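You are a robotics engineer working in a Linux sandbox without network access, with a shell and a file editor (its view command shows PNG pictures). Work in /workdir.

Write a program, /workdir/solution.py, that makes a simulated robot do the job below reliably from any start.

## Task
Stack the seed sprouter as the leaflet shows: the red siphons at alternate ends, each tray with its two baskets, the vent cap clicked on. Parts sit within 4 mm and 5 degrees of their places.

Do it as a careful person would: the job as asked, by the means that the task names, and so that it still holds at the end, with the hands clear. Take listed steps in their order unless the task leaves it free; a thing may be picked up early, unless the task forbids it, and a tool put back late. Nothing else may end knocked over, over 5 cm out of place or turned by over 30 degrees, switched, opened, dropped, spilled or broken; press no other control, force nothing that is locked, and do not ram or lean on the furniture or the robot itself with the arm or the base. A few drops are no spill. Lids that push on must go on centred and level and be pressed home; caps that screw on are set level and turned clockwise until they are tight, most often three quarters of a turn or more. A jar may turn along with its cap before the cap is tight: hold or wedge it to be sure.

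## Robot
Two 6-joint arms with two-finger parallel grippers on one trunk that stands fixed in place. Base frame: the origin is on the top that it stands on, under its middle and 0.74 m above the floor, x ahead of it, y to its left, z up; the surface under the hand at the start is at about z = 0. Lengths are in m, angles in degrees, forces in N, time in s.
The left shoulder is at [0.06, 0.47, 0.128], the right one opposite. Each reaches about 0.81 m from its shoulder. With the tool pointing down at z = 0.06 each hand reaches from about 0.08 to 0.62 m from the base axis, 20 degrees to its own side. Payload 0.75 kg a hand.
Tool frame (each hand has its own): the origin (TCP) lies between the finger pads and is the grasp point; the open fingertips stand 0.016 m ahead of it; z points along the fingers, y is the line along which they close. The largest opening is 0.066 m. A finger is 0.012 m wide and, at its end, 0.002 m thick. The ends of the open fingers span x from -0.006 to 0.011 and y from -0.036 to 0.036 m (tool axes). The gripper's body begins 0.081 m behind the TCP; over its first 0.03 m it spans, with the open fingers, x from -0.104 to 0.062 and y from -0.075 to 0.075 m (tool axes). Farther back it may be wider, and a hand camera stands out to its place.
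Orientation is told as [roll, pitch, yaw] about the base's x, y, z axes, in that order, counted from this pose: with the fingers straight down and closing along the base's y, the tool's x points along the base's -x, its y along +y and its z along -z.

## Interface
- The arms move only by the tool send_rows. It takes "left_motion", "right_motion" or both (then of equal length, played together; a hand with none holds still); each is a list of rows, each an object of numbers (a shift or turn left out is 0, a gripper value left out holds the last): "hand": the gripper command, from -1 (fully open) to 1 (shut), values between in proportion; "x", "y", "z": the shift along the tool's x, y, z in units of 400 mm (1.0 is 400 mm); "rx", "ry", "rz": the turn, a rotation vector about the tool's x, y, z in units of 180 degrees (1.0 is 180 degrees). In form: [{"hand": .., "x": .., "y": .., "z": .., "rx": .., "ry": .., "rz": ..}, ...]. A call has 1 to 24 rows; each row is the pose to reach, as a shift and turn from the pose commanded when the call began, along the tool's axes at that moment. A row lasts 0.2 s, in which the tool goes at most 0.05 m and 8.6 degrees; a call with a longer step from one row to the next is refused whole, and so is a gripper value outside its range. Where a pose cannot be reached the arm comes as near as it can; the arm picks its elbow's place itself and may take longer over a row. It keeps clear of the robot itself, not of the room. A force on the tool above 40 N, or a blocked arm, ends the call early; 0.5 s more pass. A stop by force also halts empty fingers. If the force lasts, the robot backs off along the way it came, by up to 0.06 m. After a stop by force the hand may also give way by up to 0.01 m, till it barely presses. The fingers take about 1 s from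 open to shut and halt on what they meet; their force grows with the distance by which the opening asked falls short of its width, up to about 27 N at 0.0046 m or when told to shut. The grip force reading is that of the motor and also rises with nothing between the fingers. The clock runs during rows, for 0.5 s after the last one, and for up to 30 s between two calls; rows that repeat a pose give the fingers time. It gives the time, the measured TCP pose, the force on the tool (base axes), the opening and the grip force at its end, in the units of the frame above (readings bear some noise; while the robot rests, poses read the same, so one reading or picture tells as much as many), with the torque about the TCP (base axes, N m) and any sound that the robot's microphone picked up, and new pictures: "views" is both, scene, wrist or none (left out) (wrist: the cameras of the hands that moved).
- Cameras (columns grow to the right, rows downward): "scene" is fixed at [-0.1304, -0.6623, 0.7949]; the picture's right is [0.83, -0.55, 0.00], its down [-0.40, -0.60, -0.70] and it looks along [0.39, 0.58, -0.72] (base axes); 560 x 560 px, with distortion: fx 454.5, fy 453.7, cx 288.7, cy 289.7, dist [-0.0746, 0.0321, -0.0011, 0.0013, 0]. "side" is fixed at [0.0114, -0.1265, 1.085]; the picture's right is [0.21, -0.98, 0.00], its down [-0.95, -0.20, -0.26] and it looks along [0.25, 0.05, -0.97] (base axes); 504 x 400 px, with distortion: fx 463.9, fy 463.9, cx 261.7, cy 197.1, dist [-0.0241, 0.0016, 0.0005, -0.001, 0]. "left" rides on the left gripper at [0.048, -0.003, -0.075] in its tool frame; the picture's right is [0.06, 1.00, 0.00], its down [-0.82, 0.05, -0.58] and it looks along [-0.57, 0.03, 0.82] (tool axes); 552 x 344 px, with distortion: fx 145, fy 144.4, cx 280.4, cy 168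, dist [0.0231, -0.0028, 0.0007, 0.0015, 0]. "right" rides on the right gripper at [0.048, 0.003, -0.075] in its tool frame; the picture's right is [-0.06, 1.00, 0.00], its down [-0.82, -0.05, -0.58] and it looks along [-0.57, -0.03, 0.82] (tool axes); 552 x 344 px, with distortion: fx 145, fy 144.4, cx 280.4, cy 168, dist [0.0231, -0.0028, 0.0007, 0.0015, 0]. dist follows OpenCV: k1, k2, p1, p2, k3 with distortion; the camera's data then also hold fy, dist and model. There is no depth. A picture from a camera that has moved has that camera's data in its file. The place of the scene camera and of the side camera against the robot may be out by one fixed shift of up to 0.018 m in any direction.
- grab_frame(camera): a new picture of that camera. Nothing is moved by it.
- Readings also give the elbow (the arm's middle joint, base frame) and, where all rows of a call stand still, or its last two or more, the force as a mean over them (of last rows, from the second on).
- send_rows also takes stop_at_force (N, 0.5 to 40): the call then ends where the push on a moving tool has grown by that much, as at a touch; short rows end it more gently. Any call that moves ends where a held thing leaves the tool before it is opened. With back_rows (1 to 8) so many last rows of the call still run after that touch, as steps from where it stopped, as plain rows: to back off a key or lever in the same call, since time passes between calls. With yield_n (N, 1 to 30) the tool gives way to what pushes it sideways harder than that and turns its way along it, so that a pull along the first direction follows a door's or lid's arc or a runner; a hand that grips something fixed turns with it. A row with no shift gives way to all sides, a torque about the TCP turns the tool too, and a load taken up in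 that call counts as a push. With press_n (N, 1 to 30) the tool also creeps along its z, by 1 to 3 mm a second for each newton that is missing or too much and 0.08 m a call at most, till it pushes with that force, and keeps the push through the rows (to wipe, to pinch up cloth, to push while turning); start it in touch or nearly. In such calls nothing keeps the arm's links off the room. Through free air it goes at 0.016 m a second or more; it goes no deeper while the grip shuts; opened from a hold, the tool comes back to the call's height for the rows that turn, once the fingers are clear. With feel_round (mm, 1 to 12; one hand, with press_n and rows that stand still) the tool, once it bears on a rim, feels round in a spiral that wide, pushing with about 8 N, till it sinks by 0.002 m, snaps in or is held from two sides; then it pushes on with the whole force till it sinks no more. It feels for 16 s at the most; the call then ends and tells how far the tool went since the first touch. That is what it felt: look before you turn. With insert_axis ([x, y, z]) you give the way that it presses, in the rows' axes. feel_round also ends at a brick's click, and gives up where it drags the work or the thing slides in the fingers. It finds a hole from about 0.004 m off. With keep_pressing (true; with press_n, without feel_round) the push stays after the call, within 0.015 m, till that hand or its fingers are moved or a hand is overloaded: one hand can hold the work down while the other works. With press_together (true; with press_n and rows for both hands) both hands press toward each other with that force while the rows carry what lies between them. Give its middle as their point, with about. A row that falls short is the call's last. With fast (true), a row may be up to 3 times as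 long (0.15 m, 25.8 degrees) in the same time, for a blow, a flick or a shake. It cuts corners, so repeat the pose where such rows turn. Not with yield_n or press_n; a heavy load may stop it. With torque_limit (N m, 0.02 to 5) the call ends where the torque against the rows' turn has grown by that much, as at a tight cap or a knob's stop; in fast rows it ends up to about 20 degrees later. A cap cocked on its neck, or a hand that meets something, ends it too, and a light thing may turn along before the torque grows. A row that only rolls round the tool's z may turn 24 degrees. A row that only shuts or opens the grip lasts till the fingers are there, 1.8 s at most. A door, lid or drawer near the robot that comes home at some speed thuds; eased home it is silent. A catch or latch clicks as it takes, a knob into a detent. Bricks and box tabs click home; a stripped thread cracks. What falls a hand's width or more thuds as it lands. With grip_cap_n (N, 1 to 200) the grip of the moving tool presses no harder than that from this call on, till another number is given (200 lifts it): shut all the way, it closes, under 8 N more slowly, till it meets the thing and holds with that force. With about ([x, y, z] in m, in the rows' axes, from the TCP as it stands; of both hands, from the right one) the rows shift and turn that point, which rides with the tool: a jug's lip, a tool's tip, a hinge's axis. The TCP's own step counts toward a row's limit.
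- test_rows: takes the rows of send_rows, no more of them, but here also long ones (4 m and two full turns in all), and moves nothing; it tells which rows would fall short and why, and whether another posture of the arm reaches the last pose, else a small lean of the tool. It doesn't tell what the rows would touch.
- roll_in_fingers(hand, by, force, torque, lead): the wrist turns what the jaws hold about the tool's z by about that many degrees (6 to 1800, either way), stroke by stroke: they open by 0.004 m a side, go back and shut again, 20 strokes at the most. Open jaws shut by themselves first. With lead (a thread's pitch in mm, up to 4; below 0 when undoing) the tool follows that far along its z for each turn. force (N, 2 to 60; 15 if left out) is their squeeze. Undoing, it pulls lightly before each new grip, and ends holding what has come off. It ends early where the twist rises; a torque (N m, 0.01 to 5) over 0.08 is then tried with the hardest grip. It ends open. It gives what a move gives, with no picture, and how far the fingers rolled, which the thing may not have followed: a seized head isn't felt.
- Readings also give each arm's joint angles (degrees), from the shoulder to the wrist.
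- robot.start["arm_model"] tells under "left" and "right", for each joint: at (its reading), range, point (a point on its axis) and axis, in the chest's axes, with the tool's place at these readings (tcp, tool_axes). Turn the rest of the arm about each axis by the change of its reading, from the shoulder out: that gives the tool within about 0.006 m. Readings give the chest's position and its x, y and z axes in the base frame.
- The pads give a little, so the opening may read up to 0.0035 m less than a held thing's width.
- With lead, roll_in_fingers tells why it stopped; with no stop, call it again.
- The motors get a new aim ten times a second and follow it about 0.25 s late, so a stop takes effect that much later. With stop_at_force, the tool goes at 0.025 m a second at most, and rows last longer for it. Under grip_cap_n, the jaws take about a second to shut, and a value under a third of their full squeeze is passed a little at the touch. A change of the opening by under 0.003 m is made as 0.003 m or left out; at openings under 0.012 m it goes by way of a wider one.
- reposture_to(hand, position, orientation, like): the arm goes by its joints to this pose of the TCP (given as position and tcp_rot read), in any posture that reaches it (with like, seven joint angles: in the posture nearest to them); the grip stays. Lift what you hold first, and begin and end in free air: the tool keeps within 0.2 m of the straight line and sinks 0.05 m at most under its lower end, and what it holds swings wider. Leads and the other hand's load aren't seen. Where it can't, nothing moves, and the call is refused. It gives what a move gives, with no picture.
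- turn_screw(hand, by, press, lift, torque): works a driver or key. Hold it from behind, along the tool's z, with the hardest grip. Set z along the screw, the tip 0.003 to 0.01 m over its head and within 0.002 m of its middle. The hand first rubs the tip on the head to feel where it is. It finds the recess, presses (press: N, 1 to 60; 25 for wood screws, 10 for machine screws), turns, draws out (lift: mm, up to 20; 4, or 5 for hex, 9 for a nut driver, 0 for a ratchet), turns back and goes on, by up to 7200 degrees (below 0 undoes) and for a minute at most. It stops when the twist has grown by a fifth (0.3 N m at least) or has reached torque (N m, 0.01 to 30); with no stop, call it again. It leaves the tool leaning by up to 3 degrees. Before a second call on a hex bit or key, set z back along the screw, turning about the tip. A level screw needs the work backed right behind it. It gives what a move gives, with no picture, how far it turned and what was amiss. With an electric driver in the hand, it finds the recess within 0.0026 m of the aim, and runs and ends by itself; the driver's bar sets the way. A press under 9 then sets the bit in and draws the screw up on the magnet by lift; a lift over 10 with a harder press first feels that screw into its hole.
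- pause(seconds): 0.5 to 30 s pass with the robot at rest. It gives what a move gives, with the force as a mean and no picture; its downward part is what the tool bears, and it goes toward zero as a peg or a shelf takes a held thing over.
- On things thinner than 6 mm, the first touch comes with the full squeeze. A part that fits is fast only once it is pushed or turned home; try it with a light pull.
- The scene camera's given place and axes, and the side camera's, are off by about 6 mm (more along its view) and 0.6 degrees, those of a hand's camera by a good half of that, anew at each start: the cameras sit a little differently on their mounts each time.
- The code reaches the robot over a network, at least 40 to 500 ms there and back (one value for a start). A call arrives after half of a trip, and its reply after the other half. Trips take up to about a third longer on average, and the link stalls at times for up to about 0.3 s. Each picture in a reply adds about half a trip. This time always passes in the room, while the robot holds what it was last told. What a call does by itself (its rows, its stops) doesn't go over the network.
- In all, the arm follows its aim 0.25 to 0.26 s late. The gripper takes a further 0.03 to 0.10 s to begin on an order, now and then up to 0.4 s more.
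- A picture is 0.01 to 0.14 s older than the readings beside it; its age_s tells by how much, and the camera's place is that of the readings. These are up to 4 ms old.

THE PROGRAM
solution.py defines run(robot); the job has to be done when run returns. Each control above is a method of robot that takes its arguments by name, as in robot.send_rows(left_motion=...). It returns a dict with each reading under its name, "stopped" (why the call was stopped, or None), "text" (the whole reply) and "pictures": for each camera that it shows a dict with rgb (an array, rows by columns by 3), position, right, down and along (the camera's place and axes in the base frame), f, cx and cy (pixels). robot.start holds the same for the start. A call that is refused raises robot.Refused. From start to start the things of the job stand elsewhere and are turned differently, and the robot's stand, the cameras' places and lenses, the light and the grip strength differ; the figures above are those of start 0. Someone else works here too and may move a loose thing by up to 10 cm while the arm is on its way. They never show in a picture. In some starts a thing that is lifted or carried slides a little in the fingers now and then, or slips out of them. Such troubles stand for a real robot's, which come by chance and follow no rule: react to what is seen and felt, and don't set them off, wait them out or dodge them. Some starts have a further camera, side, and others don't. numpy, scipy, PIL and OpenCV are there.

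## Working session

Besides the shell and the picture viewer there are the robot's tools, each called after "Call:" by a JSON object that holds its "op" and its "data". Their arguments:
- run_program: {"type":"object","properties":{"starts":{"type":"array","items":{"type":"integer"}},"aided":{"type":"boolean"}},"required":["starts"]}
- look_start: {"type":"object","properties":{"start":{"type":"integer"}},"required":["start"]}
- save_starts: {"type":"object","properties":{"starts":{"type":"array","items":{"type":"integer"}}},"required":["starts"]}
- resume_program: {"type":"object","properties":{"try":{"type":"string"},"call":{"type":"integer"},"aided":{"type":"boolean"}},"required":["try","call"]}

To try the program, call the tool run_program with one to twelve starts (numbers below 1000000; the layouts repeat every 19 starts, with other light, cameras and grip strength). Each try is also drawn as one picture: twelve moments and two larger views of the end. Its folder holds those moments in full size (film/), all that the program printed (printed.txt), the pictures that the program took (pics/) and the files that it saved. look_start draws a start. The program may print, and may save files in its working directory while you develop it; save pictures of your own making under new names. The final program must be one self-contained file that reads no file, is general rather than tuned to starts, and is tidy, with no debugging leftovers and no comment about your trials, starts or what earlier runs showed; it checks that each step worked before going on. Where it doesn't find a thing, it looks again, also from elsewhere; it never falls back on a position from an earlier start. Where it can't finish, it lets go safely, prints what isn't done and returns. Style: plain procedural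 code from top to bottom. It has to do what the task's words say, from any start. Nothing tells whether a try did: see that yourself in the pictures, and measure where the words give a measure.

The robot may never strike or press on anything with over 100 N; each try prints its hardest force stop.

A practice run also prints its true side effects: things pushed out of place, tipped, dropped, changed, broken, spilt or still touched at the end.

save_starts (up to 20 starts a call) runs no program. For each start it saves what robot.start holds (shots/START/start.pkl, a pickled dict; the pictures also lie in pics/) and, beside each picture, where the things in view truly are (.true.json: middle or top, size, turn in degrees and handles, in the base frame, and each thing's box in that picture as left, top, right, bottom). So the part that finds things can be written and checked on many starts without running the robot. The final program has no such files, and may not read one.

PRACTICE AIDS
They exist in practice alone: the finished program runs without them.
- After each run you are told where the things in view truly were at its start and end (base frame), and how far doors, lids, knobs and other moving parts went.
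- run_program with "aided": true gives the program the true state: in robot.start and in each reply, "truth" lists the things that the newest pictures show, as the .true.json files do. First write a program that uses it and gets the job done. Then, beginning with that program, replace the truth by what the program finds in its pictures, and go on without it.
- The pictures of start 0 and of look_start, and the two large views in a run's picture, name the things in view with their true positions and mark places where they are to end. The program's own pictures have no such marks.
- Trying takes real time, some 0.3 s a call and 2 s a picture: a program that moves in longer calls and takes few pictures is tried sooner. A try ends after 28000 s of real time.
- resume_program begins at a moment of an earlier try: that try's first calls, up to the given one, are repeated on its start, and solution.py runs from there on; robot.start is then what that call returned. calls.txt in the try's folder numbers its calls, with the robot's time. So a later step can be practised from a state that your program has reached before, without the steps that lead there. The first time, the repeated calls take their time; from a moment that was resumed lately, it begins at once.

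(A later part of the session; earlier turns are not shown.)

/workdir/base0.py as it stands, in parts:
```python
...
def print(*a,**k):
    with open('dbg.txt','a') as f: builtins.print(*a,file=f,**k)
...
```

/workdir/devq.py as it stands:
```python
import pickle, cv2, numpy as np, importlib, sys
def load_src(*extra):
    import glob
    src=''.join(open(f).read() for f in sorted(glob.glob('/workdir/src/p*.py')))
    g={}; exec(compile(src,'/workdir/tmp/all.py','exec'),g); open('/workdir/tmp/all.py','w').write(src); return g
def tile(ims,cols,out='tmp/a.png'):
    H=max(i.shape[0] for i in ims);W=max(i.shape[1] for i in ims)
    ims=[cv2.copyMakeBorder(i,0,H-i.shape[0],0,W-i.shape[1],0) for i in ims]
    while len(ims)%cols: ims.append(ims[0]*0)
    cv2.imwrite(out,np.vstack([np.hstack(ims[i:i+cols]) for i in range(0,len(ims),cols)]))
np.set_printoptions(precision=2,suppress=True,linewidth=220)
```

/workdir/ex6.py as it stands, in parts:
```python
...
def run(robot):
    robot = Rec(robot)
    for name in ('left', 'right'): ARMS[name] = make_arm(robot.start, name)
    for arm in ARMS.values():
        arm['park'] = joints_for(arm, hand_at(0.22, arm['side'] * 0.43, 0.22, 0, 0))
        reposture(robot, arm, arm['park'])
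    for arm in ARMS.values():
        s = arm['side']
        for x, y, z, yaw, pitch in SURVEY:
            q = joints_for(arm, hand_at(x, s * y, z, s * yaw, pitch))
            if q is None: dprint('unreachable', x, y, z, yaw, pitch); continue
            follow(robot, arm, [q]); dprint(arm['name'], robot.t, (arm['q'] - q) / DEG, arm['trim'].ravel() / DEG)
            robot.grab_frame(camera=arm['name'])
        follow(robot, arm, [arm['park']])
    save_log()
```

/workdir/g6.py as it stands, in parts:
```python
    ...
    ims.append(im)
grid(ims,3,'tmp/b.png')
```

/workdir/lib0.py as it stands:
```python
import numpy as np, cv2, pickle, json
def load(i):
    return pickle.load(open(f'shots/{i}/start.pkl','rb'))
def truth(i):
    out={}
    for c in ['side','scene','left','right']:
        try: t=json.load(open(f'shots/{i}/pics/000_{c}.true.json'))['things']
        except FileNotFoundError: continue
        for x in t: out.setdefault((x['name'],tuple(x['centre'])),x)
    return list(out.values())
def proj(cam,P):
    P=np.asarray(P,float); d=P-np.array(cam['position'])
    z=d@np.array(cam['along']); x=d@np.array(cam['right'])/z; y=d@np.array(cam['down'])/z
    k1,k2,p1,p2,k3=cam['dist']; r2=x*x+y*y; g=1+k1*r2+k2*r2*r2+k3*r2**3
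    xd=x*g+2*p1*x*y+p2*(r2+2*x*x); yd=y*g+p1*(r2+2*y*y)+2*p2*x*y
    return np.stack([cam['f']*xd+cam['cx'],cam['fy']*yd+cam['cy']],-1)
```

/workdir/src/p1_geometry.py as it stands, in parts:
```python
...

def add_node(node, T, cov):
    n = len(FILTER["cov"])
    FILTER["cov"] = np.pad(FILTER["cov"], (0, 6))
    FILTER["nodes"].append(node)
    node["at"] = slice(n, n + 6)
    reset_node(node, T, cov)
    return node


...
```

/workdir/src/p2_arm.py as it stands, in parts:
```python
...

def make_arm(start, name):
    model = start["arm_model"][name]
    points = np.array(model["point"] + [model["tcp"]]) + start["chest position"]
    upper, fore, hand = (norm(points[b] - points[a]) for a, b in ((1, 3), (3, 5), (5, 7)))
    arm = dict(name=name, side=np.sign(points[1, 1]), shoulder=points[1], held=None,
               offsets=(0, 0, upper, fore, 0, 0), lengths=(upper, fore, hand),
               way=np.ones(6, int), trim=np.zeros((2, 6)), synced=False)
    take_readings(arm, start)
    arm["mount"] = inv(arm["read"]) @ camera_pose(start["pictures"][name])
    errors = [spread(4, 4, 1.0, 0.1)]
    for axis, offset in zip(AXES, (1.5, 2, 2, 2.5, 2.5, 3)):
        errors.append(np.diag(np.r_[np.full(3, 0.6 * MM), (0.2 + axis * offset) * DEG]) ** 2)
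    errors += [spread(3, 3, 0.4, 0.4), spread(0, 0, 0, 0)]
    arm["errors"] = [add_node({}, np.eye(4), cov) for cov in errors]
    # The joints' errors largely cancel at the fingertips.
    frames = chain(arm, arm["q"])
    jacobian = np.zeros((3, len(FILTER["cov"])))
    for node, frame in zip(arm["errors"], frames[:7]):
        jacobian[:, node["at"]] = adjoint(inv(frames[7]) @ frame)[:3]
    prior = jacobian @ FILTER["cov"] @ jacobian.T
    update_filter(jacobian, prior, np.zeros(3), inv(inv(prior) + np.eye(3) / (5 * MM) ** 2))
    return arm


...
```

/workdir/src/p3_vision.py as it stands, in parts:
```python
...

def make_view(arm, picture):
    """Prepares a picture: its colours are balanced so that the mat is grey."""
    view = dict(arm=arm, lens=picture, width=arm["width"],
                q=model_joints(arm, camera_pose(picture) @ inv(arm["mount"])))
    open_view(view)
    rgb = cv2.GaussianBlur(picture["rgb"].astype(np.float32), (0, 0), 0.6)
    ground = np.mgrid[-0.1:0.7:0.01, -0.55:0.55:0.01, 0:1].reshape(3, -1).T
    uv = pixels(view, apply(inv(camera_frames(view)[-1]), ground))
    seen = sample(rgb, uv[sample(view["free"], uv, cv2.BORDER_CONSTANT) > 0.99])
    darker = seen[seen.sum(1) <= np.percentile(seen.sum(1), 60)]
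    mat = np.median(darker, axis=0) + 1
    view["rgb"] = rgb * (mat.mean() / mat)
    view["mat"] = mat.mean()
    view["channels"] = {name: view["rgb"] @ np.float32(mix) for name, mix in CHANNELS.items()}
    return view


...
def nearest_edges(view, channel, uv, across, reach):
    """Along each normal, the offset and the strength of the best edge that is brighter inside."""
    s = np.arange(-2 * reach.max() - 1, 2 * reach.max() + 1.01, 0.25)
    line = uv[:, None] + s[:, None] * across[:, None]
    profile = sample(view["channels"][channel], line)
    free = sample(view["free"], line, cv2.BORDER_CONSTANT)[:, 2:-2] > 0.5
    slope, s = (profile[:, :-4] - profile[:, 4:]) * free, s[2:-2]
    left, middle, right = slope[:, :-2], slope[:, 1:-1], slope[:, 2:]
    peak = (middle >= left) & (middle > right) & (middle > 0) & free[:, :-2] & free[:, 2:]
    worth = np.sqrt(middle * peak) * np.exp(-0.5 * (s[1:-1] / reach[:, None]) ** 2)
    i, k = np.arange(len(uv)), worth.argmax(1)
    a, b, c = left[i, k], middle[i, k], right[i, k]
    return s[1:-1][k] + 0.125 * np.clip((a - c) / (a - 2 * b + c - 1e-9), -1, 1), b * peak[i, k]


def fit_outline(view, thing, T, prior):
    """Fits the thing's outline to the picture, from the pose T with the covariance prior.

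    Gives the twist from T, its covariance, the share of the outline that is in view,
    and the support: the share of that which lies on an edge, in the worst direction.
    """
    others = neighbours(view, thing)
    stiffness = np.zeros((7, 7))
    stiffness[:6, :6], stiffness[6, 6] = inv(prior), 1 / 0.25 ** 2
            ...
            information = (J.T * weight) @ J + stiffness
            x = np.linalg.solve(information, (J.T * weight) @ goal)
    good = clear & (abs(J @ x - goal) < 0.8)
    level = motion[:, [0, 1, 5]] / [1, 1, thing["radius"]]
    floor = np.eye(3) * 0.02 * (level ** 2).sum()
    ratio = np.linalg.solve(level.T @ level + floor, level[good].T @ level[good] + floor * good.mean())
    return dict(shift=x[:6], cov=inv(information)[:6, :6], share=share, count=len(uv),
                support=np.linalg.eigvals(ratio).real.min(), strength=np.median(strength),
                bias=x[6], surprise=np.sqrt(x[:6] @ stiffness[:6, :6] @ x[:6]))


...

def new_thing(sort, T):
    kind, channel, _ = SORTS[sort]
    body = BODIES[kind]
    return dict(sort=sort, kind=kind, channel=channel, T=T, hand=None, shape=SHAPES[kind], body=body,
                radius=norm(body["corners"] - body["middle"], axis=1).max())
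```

View /workdir/tmp/a.png

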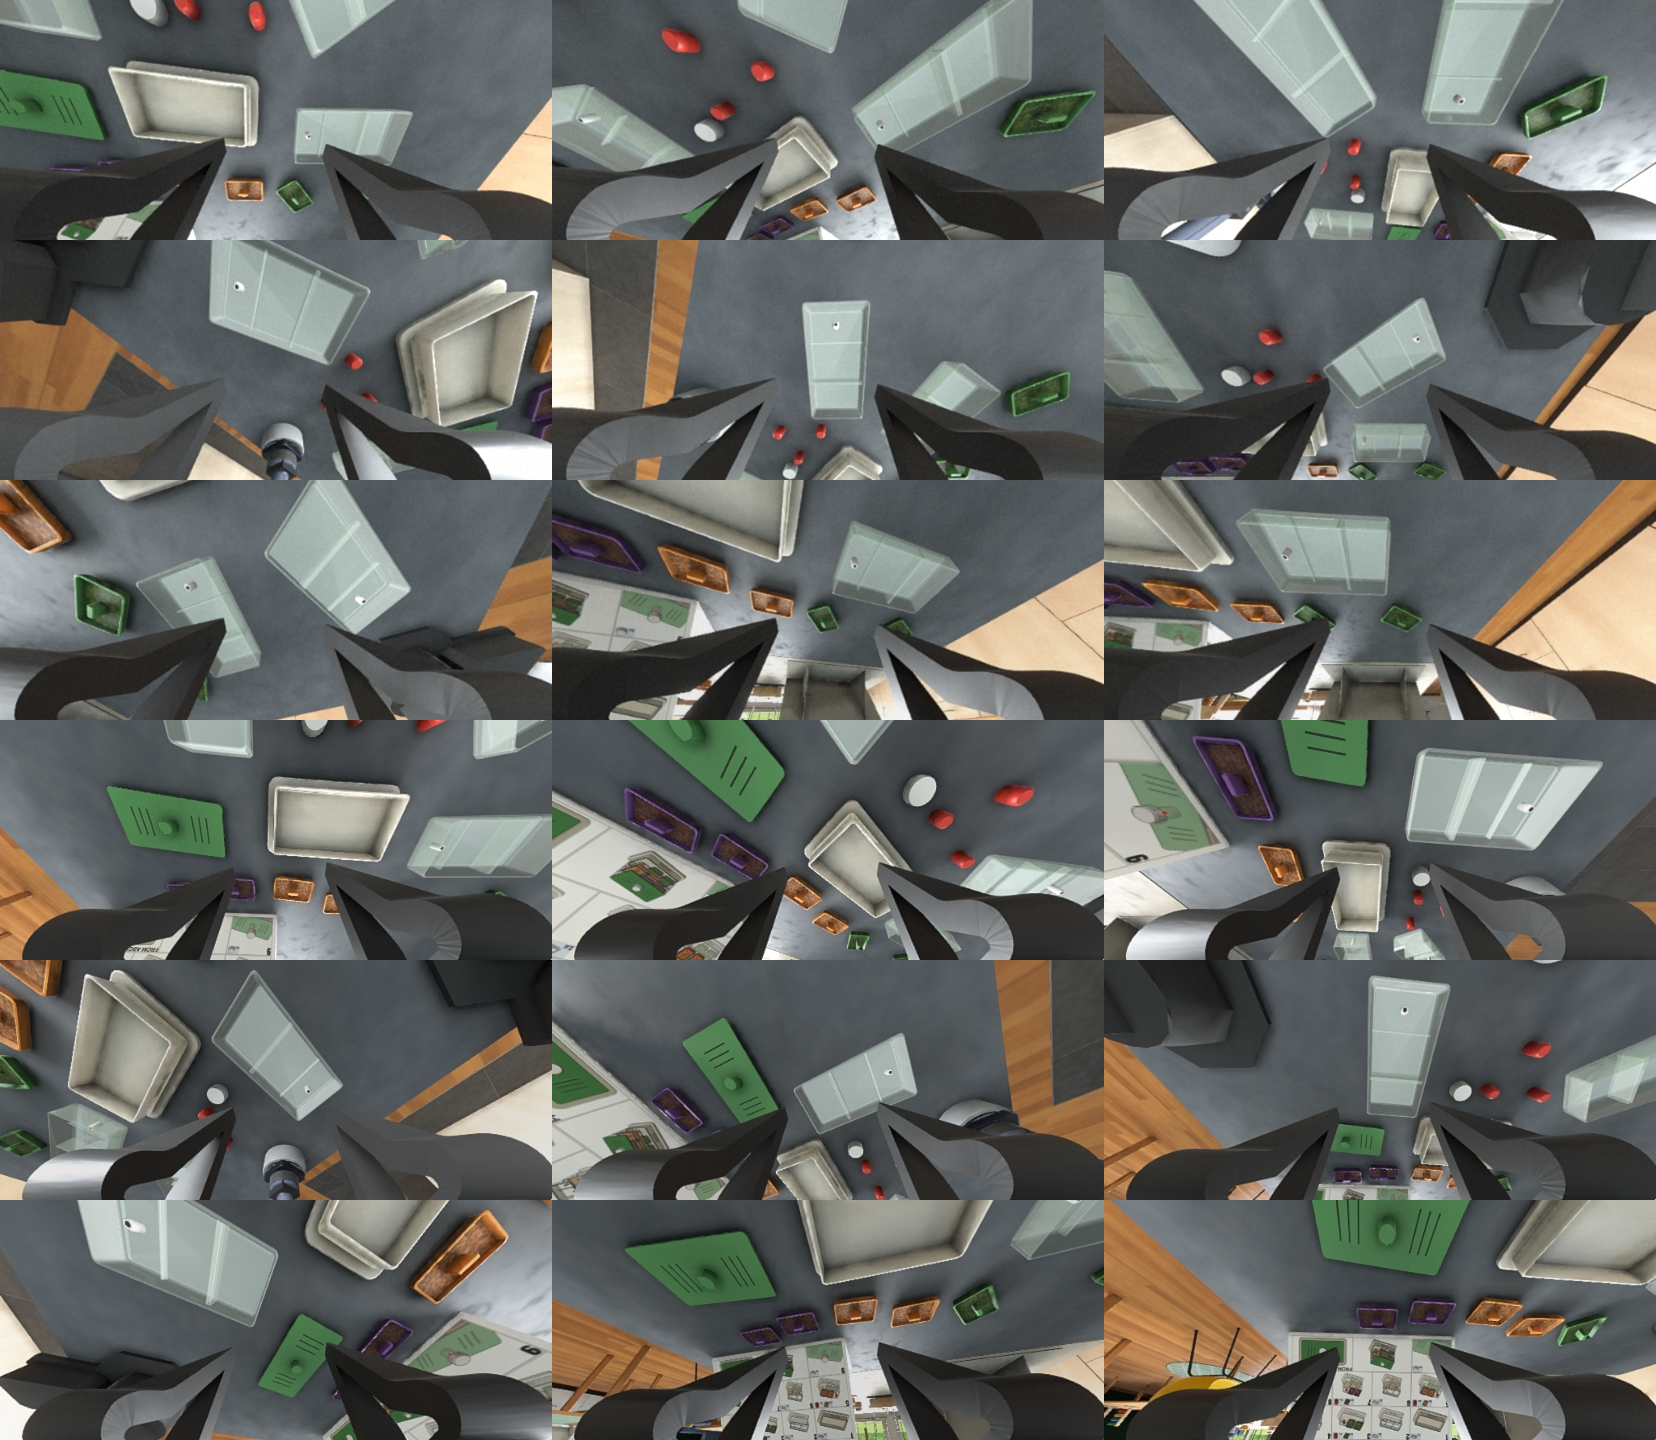

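```bash
cd /workdir && cat >> devq.py <<'E'
import lib0
NAMES={'sprouter dish':'dish','sprouter tray':'tray','sprouter lid':'lid','green seed basket':'green basket','orange seed basket':'orange basket','purple seed basket':'purple basket','siphon cap':'siphon','vent cap':'vent cap','sprouter leaflet':'leaflet'}
def truth_of(s):
    out={}
    for k in (s%19,s%19+19):
        for t in lib0.truth(k): out[(t['name'],tuple(t['centre']))]=t
    return [(NAMES[t['name']],t['centre'][0],t['centre'][1],np.radians(t['yaw'])) for t in out.values()]
def overlay(g,view,things=None,sc=2,crop=(0,0,552,260),labels=None):
    im=cv2.resize(view['lens']['rgb'][...,::-1],None,fx=sc,fy=sc,interpolation=cv2.INTER_CUBIC)
    cs,_=cv2.findContours((view['free']>0.5).astype(np.uint8),cv2.RETR_LIST,cv2.CHAIN_APPROX_NONE)
    cv2.drawContours(im,[c*sc for c in cs],-1,(255,120,0),1)
    for i,t in enumerate(things if things is not None else g['THINGS']):
        T=g['predict'](view,t)[0]
        uv=g['visible_outline'](view,t,T,g['neighbours'](view,t))[0] if T[2,3]>0.02 else []
        for u in uv:
            x,y=np.round((u+0.5)*sc-0.5).astype(int); im[y,x]=(0,255,255) if t['channel']!='pale' else (0,0,255)
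        if labels and len(uv) and labels.get(id(t)): cv2.putText(im,labels[id(t)],tuple((uv.mean(0)*sc).astype(int).tolist()),0,0.4,(255,0,255))
    return im[crop[1]*sc:crop[3]*sc,crop[0]*sc:crop[2]*sc]
E
cat > t1.py <<'E'
from devq import *
import time
DEG=np.pi/180
stats={}
for s in map(int,sys.argv[1:]):
    g=load_src(); L=pickle.load(open(f'runs/009_start{s}/log.pkl','rb')); t0=time.time()
    for n in ('left','right'): g['ARMS'][n]=g['make_arm'](L[0][2],n)
    TR=truth_of(s)
    for sort,x,y,yaw in TR:
        t=g['new_thing'](sort,g['upright'](x,y,0,yaw)); g['add_node'](t,t['T'],g['spread'](1,0.05,0.02,0.7)); g['THINGS'].append(t)
    views=[]; ims=[]
    for n,k,r in L:
        if n=='grab_frame': views.append(g['make_view'](g['ARMS'][k['camera']],r['pictures'][k['camera']]))
        else: continue
        v=views[-1]; lab={}
        def size(t):
            T=g['predict'](v,t)[0]; return -min(t['radius'],0.12)/np.linalg.norm(T[:3,3])
        for t in sorted(g['THINGS'],key=size):
            T=g['predict'](v,t)[0]
            if np.linalg.norm(T[:3,3])>0.5 or T[2,3]<0.03 or t['sort']=='leaflet': continue
            keep=g['fit_outline']; box=[]
            g['fit_outline']=lambda *a:(box.append(keep(*a)),box[-1])[1]
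            f=g['observe'](v,t); g['fit_outline']=keep; b=box[0]
            if b: lab[id(t)]='%s%.2f'%('' if f else 'X',b['support']); stats.setdefault(t['sort'],[]).append((b['support'],b['share'],b['strength'],b['bias'],b['surprise'],f is not None))
        ims.append(overlay(g,v,labels=lab,sc=2,crop=(0,0,552,220)))
    E=np.array([[*(t['T'][:2,3]-(x,y))*1e3,g['wrap'](g['yaw_of'](t['T'])-yaw)/DEG] for t,(_,x,y,yaw) in zip(g['THINGS'],TR)])
    print(s,'t %.1f'%(time.time()-t0),'err sd',E.std(0),'max',abs(E).max(0))
    for a in g['ARMS'].values():
        e=[g['twist'](n['T'])/np.repeat([1e-3,DEG],3) for n in a['errors']]; sd=lambda n:np.sqrt(np.diag(g['FILTER']['cov'])[n['at']])/np.repeat([1e-3,DEG],3)
        print('  base',e[0],'off',np.array([e[i+1][3:]@g['AXES'][i] for i in range(6)]),'mount',e[7],sd(a['errors'][7])[:3])
tile(ims[:8],2); tile(ims[9:17],2,'tmp/b.png')
for k,v in stats.items():
    v=np.array(v); print(k,len(v),'ok',v[:,5].mean().round(2),'support',np.percentile(v[:,0],[5,25,50]),'strength',np.percentile(v[:,2],[5,50]),'bias',np.percentile(v[:,3],[5,50,95]),'surprise',np.percentile(v[:,4],[50,95]))
E
python t1.py 0 1 2 4 5 6 7 8 9 10 11 3
```

```text
0 t 3.2 err sd [0.84 1.12 0.25] max [1.58 2.38 0.6 ]
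  base [-3.24  8.43 -3.47 -0.33  0.5   0.  ] off [ 1.12  0.1  -0.94 -4.1  -0.39  0.26] mount [ 1.19  3.17 -1.35 -0.15 -0.21 -0.2 ] [0.8  0.92 1.12]
  base [ 2.39 -4.34 -1.43  0.2   0.08 -0.  ] off [-0.01  0.47 -0.39  0.11  1.16 -1.6 ] mount [ 2.6   2.44  4.07 -0.04  0.   -0.07] [0.79 0.96 1.15]
1 t 3.1 err sd [0.85 0.88 0.26] max [1.53 2.19 0.55]
  base [ 4.8  -2.1   1.01  0.   -0.22  0.  ] off [-0.52  0.9  -0.35  3.17  2.36 -1.58] mount [-1.21  0.71  2.04 -0.17 -0.03 -0.02] [0.79 0.91 1.07]
  base [-6.28 -5.55 -1.19  0.16 -0.27 -0.01] off [-1.18  0.51 -0.59  4.45 -1.54 -1.6 ] mount [ 1.89  0.75 -0.92 -0.09  0.12  0.04] [0.81 0.95 1.13]
2 t 2.8 err sd [0.91 0.93 0.28] max [1.6  2.27 0.81]
  base [-2.25 -1.68  1.53  0.55 -0.03 -0.  ] off [-0.83 -0.09  0.04  2.86 -0.61  0.23] mount [-0.67 -1.54  3.8   0.06  0.01  0.06] [0.8  0.89 1.06]
  base [-2.21 -3.14  0.39  0.84  0.23 -0.01] off [-1.16  0.7  -0.79  2.36  0.61 -1.06] mount [ 2.98 -0.07 -4.83 -0.06  0.2   0.15] [0.81 0.92 1.07]
4 t 3.0 err sd [1.17 1.18 0.21] max [2.88 2.64 0.42]
  base [-8.57  3.53  0.27 -0.31 -0.36  0.  ] off [ 0.23  0.95 -0.38 -0.83 -1.93  0.27] mount [-2.    0.19  2.11  0.27 -0.32 -0.13] [0.8  0.92 1.1 ]
  base [ 9.09 -5.82  9.73  1.24  0.07  0.  ] off [ 1.69  3.01 -0.93  0.29  1.01  2.7 ] mount [ 1.29 -6.1   2.93 -0.61  0.02  0.11] [1.   1.16 1.36]
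5 t 2.8 err sd [0.84 0.78 0.33] max [1.64 1.59 0.79]
  base [ 2.34 -2.88  0.69  0.09  0.14 -0.  ] off [-1.25  0.13 -0.12  4.56  0.76 -0.32] mount [-1.67  0.24 -0.66  0.15  0.28  0.19] [0.81 0.93 1.13]
  base [-4.24  3.88 -0.82  0.   -0.41  0.01] off [ 1.46  0.84 -0.62 -5.02 -0.7   4.39] mount [ 2.99  0.44 -6.38  0.13  0.04  0.12] [0.8  0.91 1.07]
6 t 2.7 err sd [1.2  0.65 0.24] max [2.75 2.   0.43]
  base [-6.23 -0.05  1.37 -0.01 -0.15  0.  ] off [-0.33  0.44 -0.18  0.96 -1.28 -1.17] mount [ 2.68  0.37  2.03  0.12  0.06 -0.04] [0.79 0.9  1.05]
  base [-3.11  3.08 -1.73 -0.26  0.42  0.  ] off [ 0.82 -0.05 -0.68 -2.31 -0.09 -2.44] mount [ 1.24  1.38  2.34  0.02 -0.15 -0.19] [0.8  0.91 1.09]
7 t 2.8 err sd [1.28 0.82 0.33] max [2.27 1.97 0.55]
  base [ 0.13  2.28  1.53  0.22  0.17 -0.02] off [ 0.38 -0.28  0.31 -2.25  0.69  0.34] mount [-2.22 -5.1  -1.43  0.07  0.26 -0.15] [0.8  0.92 1.08]
  base [-1.41 -3.45 -0.87  0.48  0.02 -0.  ] off [-0.95  0.11  0.22  2.51 -0.92 -1.4 ] mount [-0.93  0.32  2.62 -0.04 -0.08 -0.13] [0.79 0.9  1.08]
8 t 2.6 err sd [0.89 0.68 0.26] max [1.65 1.69 0.6 ]
  base [-3.82  1.85  1.08 -0.31 -0.21  0.  ] off [-0.03  0.44  0.1  -0.12 -0.77  1.09] mount [-0.41  1.59  2.06  0.07  0.11  0.13] [0.79 0.91 1.07]
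  base [-4.16  0.07 -1.9   0.12 -0.14  0.  ] off [ 0.08  0.67 -0.89 -0.96  0.03 -6.9 ] mount [ 1.53 -1.19  1.24  0.28  0.05  0.08] [0.8  0.9  1.09]
9 t 2.6 err sd [1.33 1.13 0.28] max [2.28 3.56 0.73]
  base [ 5.35  1.65  1.98  0.08  0.18 -0.  ] off [ 0.24 -0.   -0.05 -1.2   2.36  4.53] mount [-0.99  1.77  0.78 -0.25 -0.01  0.27] [0.8  0.94 1.12]
  base [ 0.09 -2.4   0.07 -0.01  0.24 -0.  ] off [-0.69 -0.11 -0.12  2.    0.94  3.11] mount [ 0.63  2.03  0.07 -0.38  0.02  0.02] [0.8  0.95 1.1 ]
10 t 3.1 err sd [0.7  1.04 0.26] max [1.44 2.72 0.55]
  base [-0.1   1.66 -0.56 -0.33 -0.04 -0.  ] off [-0.41  0.57 -0.13  0.76  0.11 -0.35] mount [-3.86  0.14  3.66 -0.05  0.18  0.2 ] [0.8  0.95 1.12]
  base [-6.38 -2.09 -2.14  0.08  0.35 -0.  ] off [ 0.1  -0.32  0.   -0.34 -1.7   4.74] mount [ 0.25  1.    1.39  0.14 -0.15 -0.03] [0.81 0.94 1.11]
11 t 2.8 err sd [1.26 0.95 0.27] max [3.53 3.25 0.55]
  base [ 1.72 -1.32  1.56  0.4  -0.05 -0.  ] off [-0.29 -0.04  0.35  1.6   0.08 -4.78] mount [ 0.76 -1.07  0.76  0.22 -0.07 -0.11] [0.79 0.91 1.09]
  base [ 9.82  0.76  3.23 -0.07 -0.03  0.  ] off [ 0.53  0.84 -0.29 -2.4   3.29 -2.28] mount [ 1.77 -1.35 -6.85 -0.11  0.09  0.05] [0.81 0.96 1.16]
3 t 3.2 err sd [0.98 0.99 0.21] max [1.68 2.17 0.4 ]
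  base [13.74  8.68  1.24  0.62 -0.65 -0.  ] off [-0.45  2.43 -3.04 -2.05  1.99  1.64] mount [-5.22 -6.03  7.7  -0.02  0.4   0.43] [1.48 1.6  1.88]
  base [-3.88  1.94 -2.61 -0.38 -0.18  0.  ] off [ 0.63 -0.18  0.26 -2.08 -0.7  -1.1 ] mount [ 0.93 -1.58 -5.56  0.12  0.08 -0.08] [0.8  0.93 1.12]
dish 173 ok 0.77 support [0.3  0.71 0.91] strength [21.  39.3] bias [-0.36  0.05  0.38] surprise [1.92 4.96]
tray 327 ok 0.82 support [0.21 0.76 0.95] strength [ 9.96 23.66] bias [-0.52 -0.06  0.16] surprise [1.38 3.85]
lid 118 ok 0.92 support [0.48 1.   1.  ] strength [ 9.   12.94] bias [-0.12  0.08  0.25] surprise [1.38 3.31]
orange basket 297 ok 0.58 support [0.22 0.54 0.7 ] strength [ 8.29 25.71] bias [-0.96 -0.49  0.02] surprise [2.12 4.52]
green basket 177 ok 0.68 support [0.15 0.56 0.71] strength [4.2  8.96] bias [-0.71 -0.34  0.13] surprise [1.59 3.78]
purple basket 196 ok 0.42 support [0.2  0.45 0.6 ] strength [4.49 7.59] bias [-0.99 -0.3   0.28] surprise [2.13 4.53]
siphon 293 ok 0.93 support [0.65 1.   1.  ] strength [10.9  29.85] bias [-0.23 -0.05  0.14] surprise [1.14 3.46]
vent cap 110 ok 0.94 support [0.49 0.82 0.95] strength [17.14 51.12] bias [-0.21 -0.05  0.11] surprise [1.33 3.37]
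```

View /workdir/tmp/a.png

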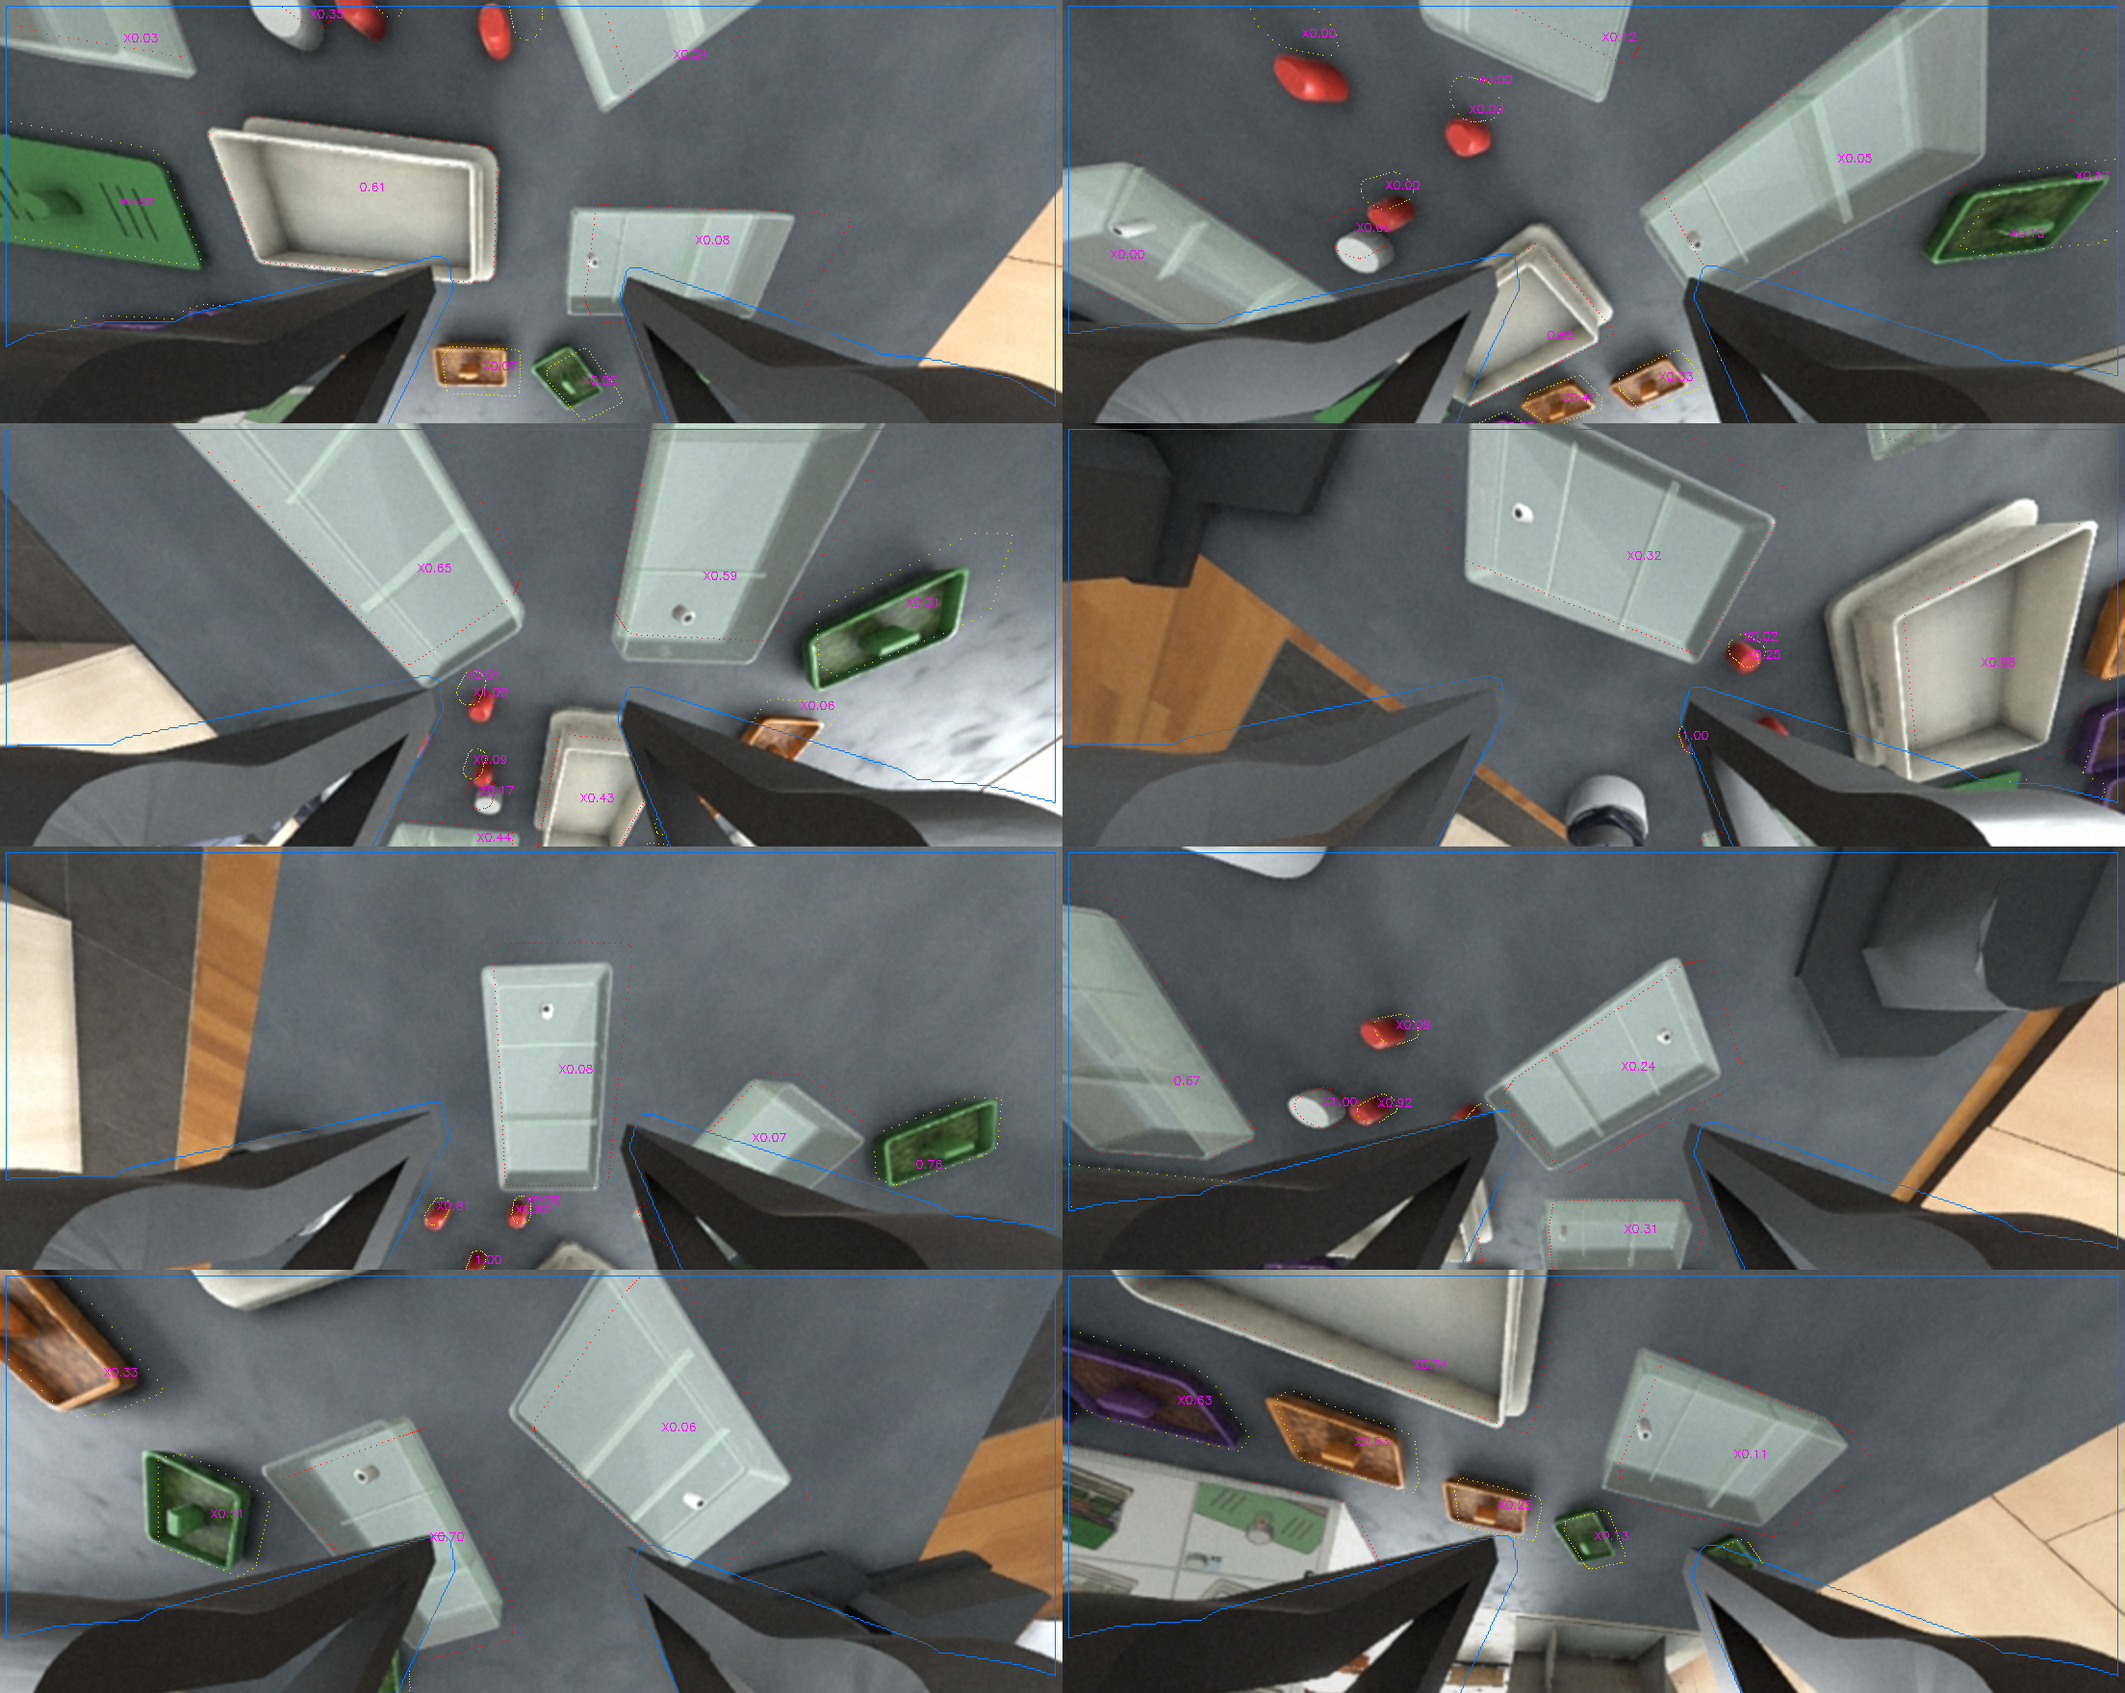

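```bash
cd /workdir && python - <<'E'
from devq import *
L=pickle.load(open('runs/004_start0/log.pkl','rb'))
def crop(im,x0,y0,x1,y1,sc=5,g=0.7): return cv2.resize((255*(im[y0:y1,x0:x1,::-1]/255.)**g).astype(np.uint8),None,fx=sc,fy=sc,interpolation=cv2.INTER_CUBIC)
P=lambda i,c='left':L[i][1]['pictures'][c]['rgb']
ims=[crop(P(8),400,75,552,185),crop(P(8),0,0,200,110,3.8),crop(P(5),400,50,552,160)]
L=pickle.load(open('runs/009_start3/log.pkl','rb')); V=[list(r['pictures'].values())[0]['rgb'] for n,k,r in L if n=='grab_frame']
ims+=[crop(V[15],400,20,552,130),crop(V[11],60,0,212,110),crop(V[3],370,20,552,200,3.05)]
tile(ims,2)
E
```

```text
(no output)
```

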